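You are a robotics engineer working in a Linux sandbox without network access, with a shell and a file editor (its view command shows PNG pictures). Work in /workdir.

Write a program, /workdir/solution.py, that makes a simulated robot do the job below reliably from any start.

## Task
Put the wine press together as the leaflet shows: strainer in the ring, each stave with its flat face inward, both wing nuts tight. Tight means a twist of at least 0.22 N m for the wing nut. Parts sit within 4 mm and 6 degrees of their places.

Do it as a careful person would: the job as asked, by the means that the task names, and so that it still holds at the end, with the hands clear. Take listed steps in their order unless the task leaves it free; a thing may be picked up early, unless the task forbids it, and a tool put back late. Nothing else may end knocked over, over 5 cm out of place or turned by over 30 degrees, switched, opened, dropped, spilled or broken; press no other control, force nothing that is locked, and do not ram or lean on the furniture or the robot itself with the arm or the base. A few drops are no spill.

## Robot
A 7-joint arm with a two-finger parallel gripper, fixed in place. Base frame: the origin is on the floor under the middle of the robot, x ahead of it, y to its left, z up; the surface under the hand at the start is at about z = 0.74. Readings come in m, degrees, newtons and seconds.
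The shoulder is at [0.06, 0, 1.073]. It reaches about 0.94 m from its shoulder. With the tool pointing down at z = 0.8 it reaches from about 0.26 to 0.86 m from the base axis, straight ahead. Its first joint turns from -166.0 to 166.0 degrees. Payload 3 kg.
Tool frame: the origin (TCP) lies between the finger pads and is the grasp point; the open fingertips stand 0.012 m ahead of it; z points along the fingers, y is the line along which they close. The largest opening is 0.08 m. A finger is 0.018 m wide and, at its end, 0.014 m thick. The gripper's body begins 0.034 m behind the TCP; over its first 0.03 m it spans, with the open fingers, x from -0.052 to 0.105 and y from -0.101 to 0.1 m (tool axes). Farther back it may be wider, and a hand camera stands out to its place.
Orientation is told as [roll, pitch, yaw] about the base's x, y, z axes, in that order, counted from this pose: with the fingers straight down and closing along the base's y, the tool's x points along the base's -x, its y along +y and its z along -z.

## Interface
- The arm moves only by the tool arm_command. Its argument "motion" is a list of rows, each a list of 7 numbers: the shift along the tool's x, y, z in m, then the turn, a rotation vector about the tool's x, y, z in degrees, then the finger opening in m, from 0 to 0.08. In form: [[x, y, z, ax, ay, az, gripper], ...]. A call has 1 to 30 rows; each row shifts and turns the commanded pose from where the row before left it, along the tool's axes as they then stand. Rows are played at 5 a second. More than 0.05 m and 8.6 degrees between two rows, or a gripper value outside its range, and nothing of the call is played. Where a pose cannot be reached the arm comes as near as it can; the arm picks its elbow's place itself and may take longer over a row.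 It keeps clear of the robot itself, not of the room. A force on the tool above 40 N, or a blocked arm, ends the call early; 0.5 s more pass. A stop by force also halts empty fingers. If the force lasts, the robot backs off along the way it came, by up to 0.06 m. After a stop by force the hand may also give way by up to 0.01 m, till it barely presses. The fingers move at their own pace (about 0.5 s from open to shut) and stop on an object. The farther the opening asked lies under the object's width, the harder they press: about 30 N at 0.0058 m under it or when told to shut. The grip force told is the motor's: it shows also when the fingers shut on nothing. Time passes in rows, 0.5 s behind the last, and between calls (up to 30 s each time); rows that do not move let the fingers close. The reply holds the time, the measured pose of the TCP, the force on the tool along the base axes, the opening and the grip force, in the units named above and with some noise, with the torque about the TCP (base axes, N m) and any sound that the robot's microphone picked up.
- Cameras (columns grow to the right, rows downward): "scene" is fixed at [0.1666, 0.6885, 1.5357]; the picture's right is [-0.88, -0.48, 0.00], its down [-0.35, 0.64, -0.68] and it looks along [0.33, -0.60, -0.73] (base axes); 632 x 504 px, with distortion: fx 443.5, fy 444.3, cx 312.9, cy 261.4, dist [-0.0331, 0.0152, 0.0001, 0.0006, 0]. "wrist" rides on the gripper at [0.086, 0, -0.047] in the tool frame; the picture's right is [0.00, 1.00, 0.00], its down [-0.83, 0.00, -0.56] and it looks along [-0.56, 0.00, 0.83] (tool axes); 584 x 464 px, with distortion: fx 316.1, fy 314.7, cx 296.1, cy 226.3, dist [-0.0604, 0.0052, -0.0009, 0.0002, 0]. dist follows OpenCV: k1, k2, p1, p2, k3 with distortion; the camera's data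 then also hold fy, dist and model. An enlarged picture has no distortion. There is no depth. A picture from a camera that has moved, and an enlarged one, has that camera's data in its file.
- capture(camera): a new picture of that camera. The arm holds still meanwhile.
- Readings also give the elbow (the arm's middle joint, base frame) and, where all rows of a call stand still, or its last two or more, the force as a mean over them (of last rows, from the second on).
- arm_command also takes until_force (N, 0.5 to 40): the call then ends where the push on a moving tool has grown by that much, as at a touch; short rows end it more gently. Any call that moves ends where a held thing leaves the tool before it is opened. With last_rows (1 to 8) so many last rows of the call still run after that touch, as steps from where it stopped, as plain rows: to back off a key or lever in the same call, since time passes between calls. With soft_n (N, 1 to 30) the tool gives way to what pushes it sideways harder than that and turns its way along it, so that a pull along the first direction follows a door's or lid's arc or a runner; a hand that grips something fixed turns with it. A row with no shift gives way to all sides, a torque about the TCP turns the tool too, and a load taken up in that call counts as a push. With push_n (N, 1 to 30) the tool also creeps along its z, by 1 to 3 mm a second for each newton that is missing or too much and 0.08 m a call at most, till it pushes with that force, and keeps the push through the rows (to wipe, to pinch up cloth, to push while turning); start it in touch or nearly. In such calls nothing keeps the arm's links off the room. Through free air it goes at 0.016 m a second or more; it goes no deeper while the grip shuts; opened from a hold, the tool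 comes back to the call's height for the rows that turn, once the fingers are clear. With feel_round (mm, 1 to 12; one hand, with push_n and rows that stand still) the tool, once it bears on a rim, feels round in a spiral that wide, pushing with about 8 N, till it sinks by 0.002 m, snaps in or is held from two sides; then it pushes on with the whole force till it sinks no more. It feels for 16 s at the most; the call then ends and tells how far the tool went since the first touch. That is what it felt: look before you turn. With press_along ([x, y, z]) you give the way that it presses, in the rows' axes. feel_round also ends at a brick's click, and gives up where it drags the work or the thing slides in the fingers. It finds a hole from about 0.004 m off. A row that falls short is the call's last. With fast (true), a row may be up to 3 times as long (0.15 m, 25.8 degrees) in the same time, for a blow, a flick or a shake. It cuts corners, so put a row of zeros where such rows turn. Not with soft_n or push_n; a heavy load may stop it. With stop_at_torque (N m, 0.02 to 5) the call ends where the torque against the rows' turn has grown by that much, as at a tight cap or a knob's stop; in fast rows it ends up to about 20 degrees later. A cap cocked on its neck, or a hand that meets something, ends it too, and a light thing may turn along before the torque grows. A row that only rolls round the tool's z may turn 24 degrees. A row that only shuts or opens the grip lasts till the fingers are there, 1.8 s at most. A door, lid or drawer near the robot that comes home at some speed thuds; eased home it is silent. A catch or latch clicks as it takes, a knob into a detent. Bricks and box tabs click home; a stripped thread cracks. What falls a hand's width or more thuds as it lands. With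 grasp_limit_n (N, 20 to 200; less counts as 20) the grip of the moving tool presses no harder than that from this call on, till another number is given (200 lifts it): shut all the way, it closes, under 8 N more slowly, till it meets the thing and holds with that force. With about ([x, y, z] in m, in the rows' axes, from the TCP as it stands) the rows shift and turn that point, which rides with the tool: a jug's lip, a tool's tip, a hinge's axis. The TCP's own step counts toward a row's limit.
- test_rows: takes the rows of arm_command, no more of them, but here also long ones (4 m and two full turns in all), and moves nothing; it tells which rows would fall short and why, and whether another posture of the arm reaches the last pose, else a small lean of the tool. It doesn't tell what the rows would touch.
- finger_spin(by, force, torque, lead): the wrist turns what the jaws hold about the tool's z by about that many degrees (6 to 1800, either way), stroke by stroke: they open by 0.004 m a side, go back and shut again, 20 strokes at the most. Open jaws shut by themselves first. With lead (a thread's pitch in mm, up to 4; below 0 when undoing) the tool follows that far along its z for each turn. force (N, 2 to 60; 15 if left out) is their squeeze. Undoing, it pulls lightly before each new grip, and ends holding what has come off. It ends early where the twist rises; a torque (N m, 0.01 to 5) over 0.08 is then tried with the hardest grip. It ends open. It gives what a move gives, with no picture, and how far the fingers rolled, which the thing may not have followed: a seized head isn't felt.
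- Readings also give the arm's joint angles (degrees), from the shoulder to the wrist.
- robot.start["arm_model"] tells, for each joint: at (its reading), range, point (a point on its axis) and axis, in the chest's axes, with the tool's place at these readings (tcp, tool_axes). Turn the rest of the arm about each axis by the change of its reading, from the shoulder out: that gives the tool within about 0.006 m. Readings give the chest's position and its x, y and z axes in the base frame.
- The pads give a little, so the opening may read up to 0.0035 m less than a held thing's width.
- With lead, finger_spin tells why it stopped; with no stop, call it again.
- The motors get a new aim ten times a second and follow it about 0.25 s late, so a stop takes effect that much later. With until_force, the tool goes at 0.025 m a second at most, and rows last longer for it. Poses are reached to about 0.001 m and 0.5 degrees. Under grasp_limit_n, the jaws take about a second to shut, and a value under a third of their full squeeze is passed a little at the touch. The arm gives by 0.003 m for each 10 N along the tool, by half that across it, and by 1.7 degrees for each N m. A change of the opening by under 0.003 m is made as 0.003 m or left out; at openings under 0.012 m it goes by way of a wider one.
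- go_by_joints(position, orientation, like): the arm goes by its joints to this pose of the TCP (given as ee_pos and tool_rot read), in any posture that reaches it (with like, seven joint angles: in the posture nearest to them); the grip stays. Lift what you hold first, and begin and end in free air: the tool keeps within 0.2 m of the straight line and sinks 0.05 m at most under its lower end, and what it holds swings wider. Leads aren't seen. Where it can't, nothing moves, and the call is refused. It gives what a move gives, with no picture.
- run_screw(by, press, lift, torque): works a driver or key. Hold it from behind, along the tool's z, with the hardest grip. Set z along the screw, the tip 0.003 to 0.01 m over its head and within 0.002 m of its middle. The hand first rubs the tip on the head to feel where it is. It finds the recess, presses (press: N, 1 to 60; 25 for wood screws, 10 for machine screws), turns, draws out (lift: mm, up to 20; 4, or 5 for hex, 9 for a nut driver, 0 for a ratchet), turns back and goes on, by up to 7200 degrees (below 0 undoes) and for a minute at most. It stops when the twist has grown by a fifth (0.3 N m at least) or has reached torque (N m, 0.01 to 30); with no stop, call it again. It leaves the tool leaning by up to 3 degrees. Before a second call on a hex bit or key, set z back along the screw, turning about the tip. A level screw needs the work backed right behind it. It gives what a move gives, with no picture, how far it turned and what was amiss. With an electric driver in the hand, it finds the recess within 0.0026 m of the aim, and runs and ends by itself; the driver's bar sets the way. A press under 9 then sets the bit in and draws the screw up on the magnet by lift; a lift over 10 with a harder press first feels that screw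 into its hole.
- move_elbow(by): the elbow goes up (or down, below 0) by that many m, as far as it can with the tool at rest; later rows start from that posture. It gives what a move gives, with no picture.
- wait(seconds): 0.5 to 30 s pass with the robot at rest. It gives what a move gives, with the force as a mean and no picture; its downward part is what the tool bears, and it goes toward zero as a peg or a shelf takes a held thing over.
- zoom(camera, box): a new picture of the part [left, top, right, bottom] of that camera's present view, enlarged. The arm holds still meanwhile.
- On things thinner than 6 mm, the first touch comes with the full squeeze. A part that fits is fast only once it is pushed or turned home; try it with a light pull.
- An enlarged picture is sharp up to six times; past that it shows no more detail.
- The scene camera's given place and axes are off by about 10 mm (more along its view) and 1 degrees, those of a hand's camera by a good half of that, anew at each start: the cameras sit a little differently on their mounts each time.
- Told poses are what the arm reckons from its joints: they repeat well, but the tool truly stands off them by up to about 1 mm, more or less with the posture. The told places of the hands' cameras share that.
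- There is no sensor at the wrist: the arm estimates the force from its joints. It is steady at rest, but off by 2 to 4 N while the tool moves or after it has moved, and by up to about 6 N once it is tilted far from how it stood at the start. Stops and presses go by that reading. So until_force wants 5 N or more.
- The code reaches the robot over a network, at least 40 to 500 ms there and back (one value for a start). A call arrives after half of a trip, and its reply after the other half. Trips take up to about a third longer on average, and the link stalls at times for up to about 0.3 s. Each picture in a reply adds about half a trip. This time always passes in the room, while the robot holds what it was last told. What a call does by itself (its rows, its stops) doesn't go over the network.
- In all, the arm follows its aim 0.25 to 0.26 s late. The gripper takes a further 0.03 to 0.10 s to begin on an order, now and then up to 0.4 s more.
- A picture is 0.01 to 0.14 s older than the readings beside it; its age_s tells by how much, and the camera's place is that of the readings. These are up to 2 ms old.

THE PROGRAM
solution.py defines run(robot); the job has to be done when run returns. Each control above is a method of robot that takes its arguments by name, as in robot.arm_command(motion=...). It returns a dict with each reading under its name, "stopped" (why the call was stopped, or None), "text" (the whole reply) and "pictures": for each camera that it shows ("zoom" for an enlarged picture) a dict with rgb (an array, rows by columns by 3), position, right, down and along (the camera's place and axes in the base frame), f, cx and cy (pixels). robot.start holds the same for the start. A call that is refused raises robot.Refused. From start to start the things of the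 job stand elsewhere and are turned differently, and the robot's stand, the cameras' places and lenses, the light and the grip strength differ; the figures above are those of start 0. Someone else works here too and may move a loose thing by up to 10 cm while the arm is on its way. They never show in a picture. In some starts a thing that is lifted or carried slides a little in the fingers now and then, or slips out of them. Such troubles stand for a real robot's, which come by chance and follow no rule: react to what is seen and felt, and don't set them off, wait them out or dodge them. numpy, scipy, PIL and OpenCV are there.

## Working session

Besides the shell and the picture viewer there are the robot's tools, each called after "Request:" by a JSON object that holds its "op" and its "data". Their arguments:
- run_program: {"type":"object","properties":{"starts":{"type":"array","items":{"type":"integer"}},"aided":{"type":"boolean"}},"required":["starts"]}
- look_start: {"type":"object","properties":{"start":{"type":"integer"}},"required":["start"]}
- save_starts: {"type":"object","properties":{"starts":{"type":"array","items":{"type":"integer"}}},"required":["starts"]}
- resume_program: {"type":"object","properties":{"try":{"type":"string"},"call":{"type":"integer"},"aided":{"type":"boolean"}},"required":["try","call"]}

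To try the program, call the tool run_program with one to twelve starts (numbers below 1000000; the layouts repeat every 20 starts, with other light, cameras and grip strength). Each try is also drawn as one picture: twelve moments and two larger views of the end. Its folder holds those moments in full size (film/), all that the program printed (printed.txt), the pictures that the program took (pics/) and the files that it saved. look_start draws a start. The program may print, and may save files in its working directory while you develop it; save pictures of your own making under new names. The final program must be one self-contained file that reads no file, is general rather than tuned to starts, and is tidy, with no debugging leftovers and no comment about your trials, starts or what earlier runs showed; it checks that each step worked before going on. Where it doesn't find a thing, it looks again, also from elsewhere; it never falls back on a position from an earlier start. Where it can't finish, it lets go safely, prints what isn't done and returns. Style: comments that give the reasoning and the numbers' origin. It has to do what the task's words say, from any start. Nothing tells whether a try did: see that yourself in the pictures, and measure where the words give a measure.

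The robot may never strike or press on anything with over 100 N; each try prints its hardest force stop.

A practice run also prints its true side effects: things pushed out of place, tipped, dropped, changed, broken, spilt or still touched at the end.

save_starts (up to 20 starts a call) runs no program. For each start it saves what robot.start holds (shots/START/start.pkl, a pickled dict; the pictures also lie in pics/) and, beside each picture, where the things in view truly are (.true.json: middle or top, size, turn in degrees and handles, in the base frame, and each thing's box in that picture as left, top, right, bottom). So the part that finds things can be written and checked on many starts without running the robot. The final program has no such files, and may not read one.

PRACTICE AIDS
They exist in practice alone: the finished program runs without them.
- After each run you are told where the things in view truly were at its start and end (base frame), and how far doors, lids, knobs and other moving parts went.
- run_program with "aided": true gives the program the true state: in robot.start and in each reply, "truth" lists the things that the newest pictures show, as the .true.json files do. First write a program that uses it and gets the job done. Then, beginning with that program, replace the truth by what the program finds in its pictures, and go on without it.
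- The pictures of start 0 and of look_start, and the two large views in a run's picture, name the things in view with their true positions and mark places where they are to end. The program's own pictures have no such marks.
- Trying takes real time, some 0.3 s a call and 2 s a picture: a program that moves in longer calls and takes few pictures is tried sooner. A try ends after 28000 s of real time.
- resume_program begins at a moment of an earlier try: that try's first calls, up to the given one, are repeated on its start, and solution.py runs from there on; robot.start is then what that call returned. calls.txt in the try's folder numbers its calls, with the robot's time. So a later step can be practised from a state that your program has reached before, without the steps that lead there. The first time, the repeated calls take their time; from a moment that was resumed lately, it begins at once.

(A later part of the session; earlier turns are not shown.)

```bash
cd /workdir; awk '/===== ring 0/{f=1} /===== ring 1/{f=0} f' runs/038_start45/log.txt | cut -c1-200; echo; grep -n "_ring" runs/038_start45/log.txt | cut -c1-170 | head -90
```

```text
 164.6 ===== ring 0
 164.6   choose 1.6s cost 2 open 0.035 [[0.46, -72.43, -0.0, -0.0], [0.48, -51.01, -0.0, -0.0]]
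 171.9   fit 122_pan pic 20  0.93 [0.3 0.  0.1][ 0.   0.  -0.1] [[ 0.4915 -0.035   0.7401] yaw -6.0 lean 0.0]
 171.9   fit 123_crossbar pic 20  0.88 [-0.4  0.7 -0.6][ 0.   0.  -0.1] [[0.61   0.2768 0.7399] yaw 93.3 lean 0.0]
 171.9 review  1s True
 171.9   fit 124_ring pic 21  1.0 [-0.2  0.4 -0.3][0. 0. 0.] [[0.4332 0.1622 0.7403] yaw -1.5 lean 0.0]
 180.4   fit 125_ring pic 22  0.98 [-0.2  0.2  0.1][0. 0. 0.] [[0.433  0.1624 0.7404] yaw -1.5 lean 0.0]
 184.7   feel False left [ 0.1 -0.3 -0. ] | p [0.4748 0.2023 0.7624] pol [-72.   0.  -0.] F [1.0, 0.2, -0.1] T [-0.2, 0.15, 0.08] w 0.0344 
 186.9   grip 0.0 37.1 | p [0.4746 0.2022 0.7622] pol [-72.  -0.  -0.] F [0.9, -0.2, 0.1] T [-0.27, 0.23, 0.09] w 0.0209 
 188.5 take ring 16s 
 188.5   choose 0.8s cost 2 open 0.027 [[0.48, -50.93, -0.0, -0.0]]
 193.4   fit 126_ring pic 23 HELD 0.68 [-0.6  2.3 -7.3][ 1.9 -0.1 -1.6] [[ 0.4897 -0.0324  0.945 ] yaw -7.7 lean 1.8]
 193.4   fit 127_ring pic 23 HELD 0.68 [-0.6  2.3 -7.3][ 2.  -0.  -2.8] [[ 0.4896 -0.0323  0.945 ] yaw -8.9 lean 1.8]
 193.4   fit 128_ring pic 23 HELD 0.68 [-0.5  2.2  4.6][ 1.9 -0.1 -1.5] [[ 0.4897 -0.0325  0.9449] yaw -7.7 lean 1.8]
 193.4   fit 129_ring pic 23 HELD 0.68 [ 1.7 -0.6 -7.6][-5.1 -7.2 -0.7] [[ 0.4896 -0.0323  0.945 ] yaw -7.0 lean 1.8]
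 193.4   fit 130_ring pic 23 HELD 0.42 [ 0.8  3.5 -8. ][ 8.   3.1 -2.7] [[ 0.4934 -0.0341  0.9446] yaw -8.5 lean 4.1]
 193.4   fit 131_ring pic 23 HELD 0.39 [-1.8 -0.4  3.7][-5.5 -2.4 -0.9] [[ 0.4838 -0.0293  0.9572] yaw -5.8 lean 14.6]
 193.4   fit 132_ring pic 23 HELD 0.45 [-1.6  4.8 -8. ][12.7 10.4 -2.9] [[ 0.4933 -0.0356  0.9457] yaw -8.6 lean 4.2]
 193.4 review  2s True
 193.4   fit 133_pan pic 25  0.81 [0.3 0.4 0.1][0. 0. 0.] [[ 0.4915 -0.0346  0.7401] yaw -5.9 lean 0.0]
 193.4 bring  10s 
 193.4 bring  10s 
 202.2   feel False left [0.4 0.  0. ] | p [0.5354 0.0019 0.8325] pol [-49.  -2.   0.] F [0.5, 0.5, -3.0] T [-0.03, -0.26, 0.03] w 0.0199 
 203.3   fit 134_ring pic 26 HELD 0.72 [-0.7  0.5  0.3][ 0.1  0.3 -1.6] [[ 0.4903 -0.034   0.8051] yaw -7.5 lean 0.2]
 203.3   fit 135_ring pic 26 HELD 0.67 [-0.8  0.5  0.3][ 0.1  0.3 -0.6] [[ 0.4903 -0.034   0.8051] yaw -6.5 lean 0.2]
 203.3   fit 136_ring pic 26 HELD 0.71 [-0.7  0.9 12.3][ 0.1  0.3 -1.6] [[ 0.4903 -0.034   0.8051] yaw -7.5 lean 0.2]
 203.3   fit 137_ring pic 26 HELD 0.68 [ 2.5 -3.3 -0.3][-6.7 -7.   0.6] [[ 0.4903 -0.034   0.8051] yaw -5.5 lean 0.2]
 203.3   fit 138_ring pic 26 HELD 0.72 [-4.1  4.3  0.1][ 6.9  7.6 -1.8] [[ 0.4903 -0.034   0.8051] yaw -7.5 lean 0.2]
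 203.3   fit 139_ring pic 26 HELD 0.34 [ 8.  -2.2 -9.5][ 3.6 -9.7  3.6] [[ 0.4926 -0.0292  0.7975] yaw -3.8 lean 18.1]
 203.3   fit 140_ring pic 26 HELD 0.33 [0.6 5.2 0.6][11.6  5.6 -2.6] [[ 0.4982 -0.0369  0.8067] yaw -7.0 lean 9.4]
 203.3   fit 141_pan pic 27  0.76 [-0.2  0.3 -0.1][ 0.   0.  -0.1] [[ 0.4914 -0.0344  0.74  ] yaw -5.9 lean 0.0]
 207.7   feel False left [-0.   0.2 -1.2] | p [0.5353 0.0027 0.8187] pol [-48.  -2.   0.] F [1.2, 1.3, -0.8] T [-0.39, 0.21, -0.18] w 0.0199 
 208.8   fit 142_ring pic 28 HELD 0.7 [ 0.7  0.4 -4.4][ 1.6 -1.1 -1.8] [[ 0.4917 -0.0341  0.7872] yaw -7.8 lean 1.4]
 208.8   fit 143_ring pic 28 HELD 0.86 [ 0.7  0.3 -4.5][ 1.6 -1.1 -4.3] [[ 0.4917 -0.0343  0.7871] yaw -10.3 lean 1.4]
 208.8   fit 144_ring pic 28 HELD 0.68 [0.9 0.8 7.5][ 1.5 -1.2  0.8] [[ 0.4917 -0.0342  0.7871] yaw -5.2 lean 1.4]
 208.8   fit 145_ring pic 28 HELD 0.71 [ 4.  -3.4 -5.2][-5.1 -8.6  0.1] [[ 0.4917 -0.0342  0.7872] yaw -6.3 lean 1.4]
 208.8   fit 146_ring pic 28 HELD 0.71 [-2.6  4.  -4.6][ 8.2  6.3 -0.6] [[ 0.4917 -0.0343  0.7871] yaw -6.2 lean 1.4]
 208.8   fit 147_ring pic 28 HELD 0.4 [ 7.2 -5.5  7.3][ 0.9 -3.1  0.1] [[ 0.4917 -0.0327  0.8013] yaw -5.5 lean 18.5]
 208.8   fit 148_ring pic 28 HELD 0.49 [-2.5  5.3 -4.2][12.1  9.8 -1.7] [[ 0.4952 -0.0366  0.7885] yaw -6.7 lean 4.9]
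 208.8 set_in  28s 
 212.4   grip 0.028 0.1 | p [0.5349 0.0029 0.8175] pol [-48.  -2.  -0.] F [0.8, 0.1, -0.5] T [-0.14, -0.02, -0.11] w 0.0279 
 213.9 let_go  3s 
 216.3   fit 149_ring pic 29  0.99 [0.2 0.1 0.3][-0.1  0.1 -5.1] [[ 0.4916 -0.0343  0.7853] yaw -11.1 lean 0.1]
 216.3   fit 150_ring pic 29  0.99 [ 0.2  0.1 -5.6][-0.1  0.  -5.1] [[ 0.4916 -0.0343  0.7854] yaw -11.0 lean 0.1]
 216.3 inspect ring 2s (array([0.0002, 0.0001, 0.0003]), np.float64(5.126138788499279))
 219.3 recover  1s 

8:  50.0   fit 000_ring pic 5  1.0 [-0.5  1.1  4.1][-0.2 -0.4 -2. ] [[0.4345 0.1566 0.7441] yaw -2.0 lean 0.4]
9:  50.0   fit 001_ring pic 5  0.34 [-0.4 -1.8  6.6][-0.1 -0.1 -1. ] [[0.4347 0.1568 0.7166] yaw -1.0 lean 0.1]
10:  50.0   fit 002_ring pic 5  0.36 [-0.4  1.2 -3.3][-0.  -0.2 -3. ] [[0.4347 0.1567 0.7167] yaw -3.0 lean 0.2]
11:  50.0   fit 003_ring pic 5  1.0 [-0.5 -1.9 14.1][-0.2 -0.4 -2. ] [[0.4345 0.1567 0.7441] yaw -2.0 lean 0.4]
12:  50.0   fit 004_ring pic 5  1.0 [-0.5  1.1  4.1][-0.2 -0.4 -2. ] [[0.4345 0.1566 0.7441] yaw -2.0 lean 0.4]
13:  50.0   fit 005_ring pic 5  1.0 [-0.5  1.1 -5.9][-0.2 -0.4 -2. ] [[0.4345 0.1566 0.7441] yaw -2.0 lean 0.4]
14:  50.0   fit 006_ring pic 5  1.0 [ -0.5  -1.9 -15.8][-0.2 -0.4 -2. ] [[0.4346 0.1566 0.7442] yaw -2.0 lean 0.4]
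15:  50.0   fit 007_ring pic 5  0.32 [-0.7  1.  -0.7][-0.1 -0.3 -0.8] [[0.4344 0.1565 0.7693] yaw -0.8 lean 0.3]
16:  50.0   fit 008_ring pic 5  0.6 [ 0.  -0.   0.4][0.  0.  1.1] [[0.4346 0.1566 0.7445] yaw -15.8 lean 0.4]
17:  50.0   fit 009_ring pic 5  0.72 [ 0.  -0.   0.4][-0.   0.   5.9] [[0.4346 0.1566 0.7445] yaw -6.1 lean 0.4]
18:  50.0   fit 010_ring pic 5  1.0 [ 0. -0.  0.][-0.1 -0.2  5. ] [[0.4346 0.1566 0.7441] yaw -2.0 lean 0.6]
19:  50.0   fit 011_ring pic 5  1.0 [ 0. -0.  0.][-0.1 -0.2  0. ] [[0.4346 0.1566 0.7441] yaw -2.0 lean 0.6]
20:  50.0   fit 012_ring pic 5  0.99 [ 0. -0.  0.][-0.1 -0.1 -5. ] [[0.4346 0.1566 0.7441] yaw -2.0 lean 0.6]
21:  50.0   fit 013_ring pic 5  0.71 [ 0.  -0.   0.4][-0.   0.  -5.2] [[0.4346 0.1566 0.7445] yaw 2.8 lean 0.4]
28:  58.8   fit 014_ring pic 6  1.0 [-7.   4.1 -1.4][-0.4  0.1 -0.2] [[0.4275 0.1608 0.7427] yaw -2.2 lean 0.6]
29:  58.8   fit 015_ring pic 6  0.23 [ 6.7 -2.1  0.5][ 0.1 -0.4 -1.5] [[0.4502 0.1365 0.7105] yaw -1.5 lean 0.4]
30:  58.8   fit 016_ring pic 6  0.32 [-0.5  0.7  0.3][-0.5 -0.1 -3.3] [[0.437  0.1454 0.7203] yaw -3.3 lean 0.5]
31:  58.8   fit 017_ring pic 6  0.38 [-5.3  6.4 10.2][ 1.2  0.2 -0.5] [[0.4293 0.1571 0.7402] yaw -0.5 lean 1.2]
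32:  58.8   fit 018_ring pic 6  1.0 [-1.   1.1  2.7][-0.6 -0.2 -2.2] [[0.4275 0.1608 0.7427] yaw -2.2 lean 0.6]
33:  58.8   fit 019_ring pic 6  1.0 [ 1.9 -4.9 -7.2][-0.6 -0.2 -2.2] [[0.4275 0.1608 0.7428] yaw -2.2 lean 0.6]
34:  58.8   fit 020_ring pic 6  0.36 [ 5.8 -5.9 -7.2][ 1.7  0.4 -0.7] [[0.4254 0.1688 0.7528] yaw -0.7 lean 1.8]
35:  58.8   fit 021_ring pic 6  0.28 [ 2.  -2.5 -6.3][-0.5 -0.2 -3.3] [[0.4185 0.1752 0.7637] yaw -3.3 lean 0.5]
36:  58.8   fit 022_ring pic 6  0.61 [-0.1  0.1  0.1][-0.   0.  -0.4] [[0.4274 0.1609 0.7428] yaw -17.6 lean 0.6]
37:  58.8   fit 023_ring pic 6  0.7 [-0.1  0.1  0.1][-0.   0.   5.2] [[0.4274 0.1608 0.7428] yaw -7.0 lean 0.6]
38:  58.8   fit 024_ring pic 6  1.0 [-0. -0. -0.][-0.  0.  5.] [[0.4275 0.1608 0.7427] yaw -2.2 lean 0.6]
39:  58.8   fit 025_ring pic 6  1.0 [-0.  0.  0.][-0.  0. -0.] [[0.4275 0.1608 0.7427] yaw -2.2 lean 0.6]
40:  58.8   fit 026_ring pic 6  1.0 [-0.  0.  0.][-0.  0. -5.] [[0.4275 0.1608 0.7427] yaw -2.2 lean 0.6]
41:  58.8   fit 027_ring pic 6  0.69 [-0.1  0.1  0.1][ 0.   0.  -5.3] [[0.4274 0.1609 0.7428] yaw 2.5 lean 0.6]
43:  67.8   fit 028_ring pic 7  1.0 [1.2 0.1 0.3][-0.1 -0.3  0.1] [[0.4357 0.1568 0.7444] yaw -1.9 lean 0.8]
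44:  67.8   fit 029_ring pic 7  0.39 [-0.8  1.   6. ][-0.2 -0.3 -0.8] [[0.4307 0.1547 0.716 ] yaw -0.8 lean 0.3]
45:  67.8   fit 030_ring pic 7  0.39 [-0.6  1.  -3.6][-0.1 -0.5 -3. ] [[0.4309 0.1547 0.7164] yaw -3.0 lean 0.5]
46:  67.8   fit 031_ring pic 7  1.0 [ 1.2  0.1 14.3][-0.3 -0.6 -1.9] [[0.4357 0.1568 0.7443] yaw -1.9 lean 0.6]
47:  67.8   fit 032_ring pic 7  1.0 [1.2 0.1 4.4][-0.3 -0.6 -1.9] [[0.4357 0.1568 0.7444] yaw -1.9 lean 0.7]
48:  67.8   fit 033_ring pic 7  1.0 [-1.8  0.1 -5.6][-0.3 -0.6 -1.9] [[0.4357 0.1568 0.7444] yaw -1.9 lean 0.7]
49:  67.8   fit 034_ring pic 7  1.0 [ -1.8  -2.9 -15.5][-0.2 -0.7 -1.9] [[0.4357 0.1568 0.7445] yaw -1.9 lean 0.7]
50:  67.8   fit 035_ring pic 7  0.33 [-0.3  2.1 -0.1][-0.1 -0.5 -0.8] [[0.4402 0.1588 0.7699] yaw -0.8 lean 0.5]
51:  67.8   fit 036_ring pic 7  0.6 [0.1 0.  0.4][ 0.1 -0.1 -0.2] [[0.4358 0.1568 0.7449] yaw -17.1 lean 0.9]
52:  67.8   fit 037_ring pic 7  0.68 [0.1 0.  0.4][ 0.1 -0.1  5.2] [[0.4358 0.1568 0.7448] yaw -6.7 lean 0.8]
53:  67.8   fit 038_ring pic 7  1.0 [0. 0. 0.][-0.  -0.1  5. ] [[0.4358 0.1568 0.7444] yaw -1.9 lean 0.8]
54:  67.8   fit 039_ring pic 7  1.0 [ 0. -0.  0.][-0.  -0.1  0. ] [[0.4358 0.1568 0.7444] yaw -1.9 lean 0.8]
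55:  67.8   fit 040_ring pic 7  1.0 [ 0. -0.  0.][-0.  -0.1 -5. ] [[0.4358 0.1568 0.7444] yaw -1.9 lean 0.8]
56:  67.8   fit 041_ring pic 7  0.67 [0.1 0.  0.3][ 0.  -0.1 -5.2] [[0.4358 0.1568 0.7448] yaw 2.9 lean 0.8]
58:  74.7   fit 042_ring pic 8  1.0 [ 0.3 -0.4 -1.3][ 0.3 -0.1 -0.2] [[0.4348 0.1563 0.7428] yaw -2.2 lean 0.5]
59:  74.7   fit 043_ring pic 8  0.34 [-0.7 -2.5  7.3][ 0.1 -0.6  3.3] [[0.4458 0.1661 0.7173] yaw 3.3 lean 0.6]
60:  74.7   fit 044_ring pic 8  0.39 [-1.   0.2 -2. ][ 0.1 -0.3 -1.1] [[0.4455 0.1658 0.718 ] yaw -1.1 lean 0.4]
61:  74.7   fit 045_ring pic 8  0.31 [ 0.1 -2.6  5.7][0.4 1.1 1.4] [[0.4406 0.16   0.7357] yaw 1.4 lean 1.2]
62:  74.7   fit 046_ring pic 8  1.0 [-2.7 -0.4  2.8][ 0.2 -0.4 -2.2] [[0.4348 0.1563 0.7428] yaw -2.2 lean 0.5]
63:  74.7   fit 047_ring pic 8  1.0 [ 3.3  2.6 -7.1][ 0.2 -0.4 -2.2] [[0.4348 0.1563 0.7429] yaw -2.2 lean 0.4]
64:  74.7   fit 048_ring pic 8  0.3 [ 3.8  2.  -6.9][0.8 0.3 0.5] [[0.4293 0.1496 0.7531] yaw 0.5 lean 0.9]
65:  74.7   fit 049_ring pic 8  0.34 [ 2.7  3.1 -5.2][ 0.1 -0.4 -1. ] [[0.4252 0.1478 0.7648] yaw -1.0 lean 0.4]
66:  74.7   fit 050_ring pic 8  0.65 [-0.1 -0.1  0.3][-0.   0.   0.9] [[0.4347 0.1562 0.7431] yaw -16.3 lean 0.4]
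67:  74.7   fit 051_ring pic 8  0.69 [-0.1 -0.1  0.3][-0.   0.1  5.2] [[0.4347 0.1562 0.7431] yaw -7.0 lean 0.4]
68:  74.7   fit 052_ring pic 8  1.0 [ 0.  0. -0.][ 0. -0.  5.] [[0.4349 0.1563 0.7428] yaw -2.2 lean 0.5]
69:  74.7   fit 053_ring pic 8  1.0 [ 0.  0. -0.][ 0. -0.  0.] [[0.4348 0.1563 0.7428] yaw -2.2 lean 0.5]
70:  74.7   fit 054_ring pic 8  1.0 [ 0.  0. -0.][ 0. -0. -5.] [[0.4348 0.1563 0.7428] yaw -2.2 lean 0.5]
71:  74.7   fit 055_ring pic 8  0.69 [-0.1 -0.1  0.3][ 0.   0.  -5.1] [[0.4347 0.1562 0.7431] yaw 2.7 lean 0.4]
73:  81.3   fit 056_ring pic 9  1.0 [ 4.3  5.8 -1.1][ 0.6  0.6 -0.2] [[0.4388 0.1624 0.743 ] yaw -2.2 lean 0.5]
74:  81.3   fit 057_ring pic 9  0.36 [-0.  -8.5  8.2][ 0.5  0.4 -3.2] [[0.4315 0.1782 0.7182] yaw -3.1 lean 0.6]
75:  81.3   fit 058_ring pic 9  0.36 [ 0.1  0.2 -1.3][ 0.4  0.3 -3.2] [[0.4317 0.1778 0.7187] yaw -3.2 lean 0.5]
76:  81.3   fit 059_ring pic 9  0.77 [ 4.4 -9.2 13.1][0.5 0.3 0.6] [[0.4389 0.1625 0.7431] yaw 0.6 lean 0.6]
77:  81.3   fit 060_ring pic 9  1.0 [ 1.3 -3.2  3. ][ 0.5  0.3 -2.2] [[0.4388 0.1625 0.743 ] yaw -2.2 lean 0.6]
78:  81.3   fit 061_ring pic 9  1.0 [-1.7  2.8 -7. ][ 0.5  0.3 -2.2] [[0.4388 0.1624 0.743 ] yaw -2.2 lean 0.6]
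79:  81.3   fit 062_ring pic 9  1.0 [ -4.7   8.7 -16.9][ 0.4  0.2 -2.2] [[0.4389 0.1623 0.7431] yaw -2.2 lean 0.4]
80:  81.3   fit 063_ring pic 9  0.33 [-1.1  3.8 -5. ][ 0.5  0.2 -3.4] [[0.4454 0.1484 0.765 ] yaw -3.4 lean 0.5]
81:  81.3   fit 064_ring pic 9  0.64 [ 0.1 -0.1  0.2][0.  0.  0.2] [[0.4389 0.1623 0.7432] yaw -17.0 lean 0.6]
82:  81.3   fit 065_ring pic 9  0.7 [ 0.  -0.1  0.2][0.  0.  4.1] [[0.4389 0.1623 0.7432] yaw -8.0 lean 0.6]
83:  81.3   fit 066_ring pic 9  1.0 [-0.   0.1 -0.1][0. 0. 5.] [[0.4388 0.1625 0.7429] yaw -2.2 lean 0.6]
84:  81.3   fit 067_ring pic 9  1.0 [-0.   0.1 -0.1][0. 0. 0.] [[0.4388 0.1625 0.7429] yaw -2.2 lean 0.6]
85:  81.3   fit 068_ring pic 9  1.0 [-0.   0.1 -0.1][ 0.  0. -5.] [[0.4388 0.1625 0.743 ] yaw -2.2 lean 0.6]
86:  81.3   fit 069_ring pic 9  0.71 [ 0.  -0.1  0.2][ 0.   0.  -5.1] [[0.4389 0.1623 0.7432] yaw 2.7 lean 0.6]
88:  88.2   fit 070_ring pic 10  1.0 [-1.2 11.2 -1.3][-0.   0.9 -0.2] [[0.4333 0.1679 0.7428] yaw -2.2 lean 0.6]
89:  88.2   fit 071_ring pic 10  0.23 [-4.3  4.4 -0.4][ 0.7  0.3 -1.4] [[0.4032 0.164  0.7096] yaw -1.4 lean 0.7]
90:  88.2   fit 072_ring pic 10  0.35 [ 2.   0.2 -0.2][-0.1  0.3 -3.2] [[0.4185 0.1629 0.7198] yaw -3.2 lean 0.4]
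91:  88.2   fit 073_ring pic 10  0.3 [ 3.6 -1.1  5.5][ 0.7 -0.1 -5. ] [[0.4261 0.1646 0.7355] yaw -5.0 lean 0.8]
92:  88.2   fit 074_ring pic 10  1.0 [1.8 2.2 2.8][-0.2  0.6 -2.2] [[0.4333 0.1679 0.7428] yaw -2.2 lean 0.6]
93:  88.2   fit 075_ring pic 10  1.0 [-4.2 -0.8 -7.2][-0.2  0.6 -2.2] [[0.4334 0.1679 0.7428] yaw -2.2 lean 0.6]
94:  88.2   fit 076_ring pic 10  1.0 [-10.1  -3.8 -17.1][-0.2  0.5 -2.2] [[0.4334 0.1679 0.7429] yaw -2.2 lean 0.6]
95:  88.2   fit 077_ring pic 10  0.32 [-2.2 -2.1 -5.7][-0.1  0.5  4.2] [[0.4473 0.1726 0.7643] yaw 4.2 lean 0.5]
96:  88.2   fit 078_ring pic 10  0.63 [0.1 0.  0.1][-0.   0.   0.5] [[0.4334 0.1679 0.7429] yaw -16.6 lean 0.6]
97:  88.2   fit 079_ring pic 10  0.7 [0.1 0.  0.1][-0.   0.   5.2] [[0.4334 0.1679 0.743 ] yaw -6.9 lean 0.6]
98:  88.2   fit 080_ring pic 10  1.0 [-0. -0. -0.][0. 0. 5.] [[0.4333 0.1679 0.7428] yaw -2.2 lean 0.6]
99:  88.2   fit 081_ring pic 10  1.0 [-0. -0. -0.][-0.  0. -0.] [[0.4333 0.1679 0.7428] yaw -2.2 lean 0.6]
100:  88.2   fit 082_ring pic 10  1.0 [-0. -0. -0.][-0.  0. -5.] [[0.4333 0.1679 0.7428] yaw -2.2 lean 0.6]
101:  88.2   fit 083_ring pic 10  0.7 [0.1 0.  0.1][-0.   0.  -5.2] [[0.4334 0.1679 0.7429] yaw 2.6 lean 0.6]
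109: 142.1   fit 084_ring pic 15  0.99 [1.3 0.  0.2][ 0.   0.  -1.5] [[0.4333 0.1618 0.7407] yaw -1.5 lean 0.0]
110: 142.1   fit 085_ring pic 15  0.99 [1.3 0.  0.2][ 0.   0.  -1.5] [[0.4333 0.1618 0.7407] yaw -1.5 lean 0.0]
111: 142.1   fit 086_ring pic 15  0.59 [-0.  -0.   0.3][0.  0.  1.9] [[0.4333 0.1618 0.741 ] yaw -14.7 lean 0.0]
112: 142.1   fit 087_ring pic 15  0.71 [-0.  -0.   0.3][0.  0.  5.2] [[0.4333 0.1618 0.741 ] yaw -6.3 lean 0.0]
113: 142.1   fit 088_ring pic 15  0.99 [-0. -0.  0.][0. 0. 5.] [[0.4333 0.1618 0.7407] yaw -1.5 lean 0.0]
114: 142.1   fit 089_ring pic 15  0.99 [-0. -0.  0.][ 0.  0. -0.] [[0.4333 0.1618 0.7407] yaw -1.5 lean 0.0]
```

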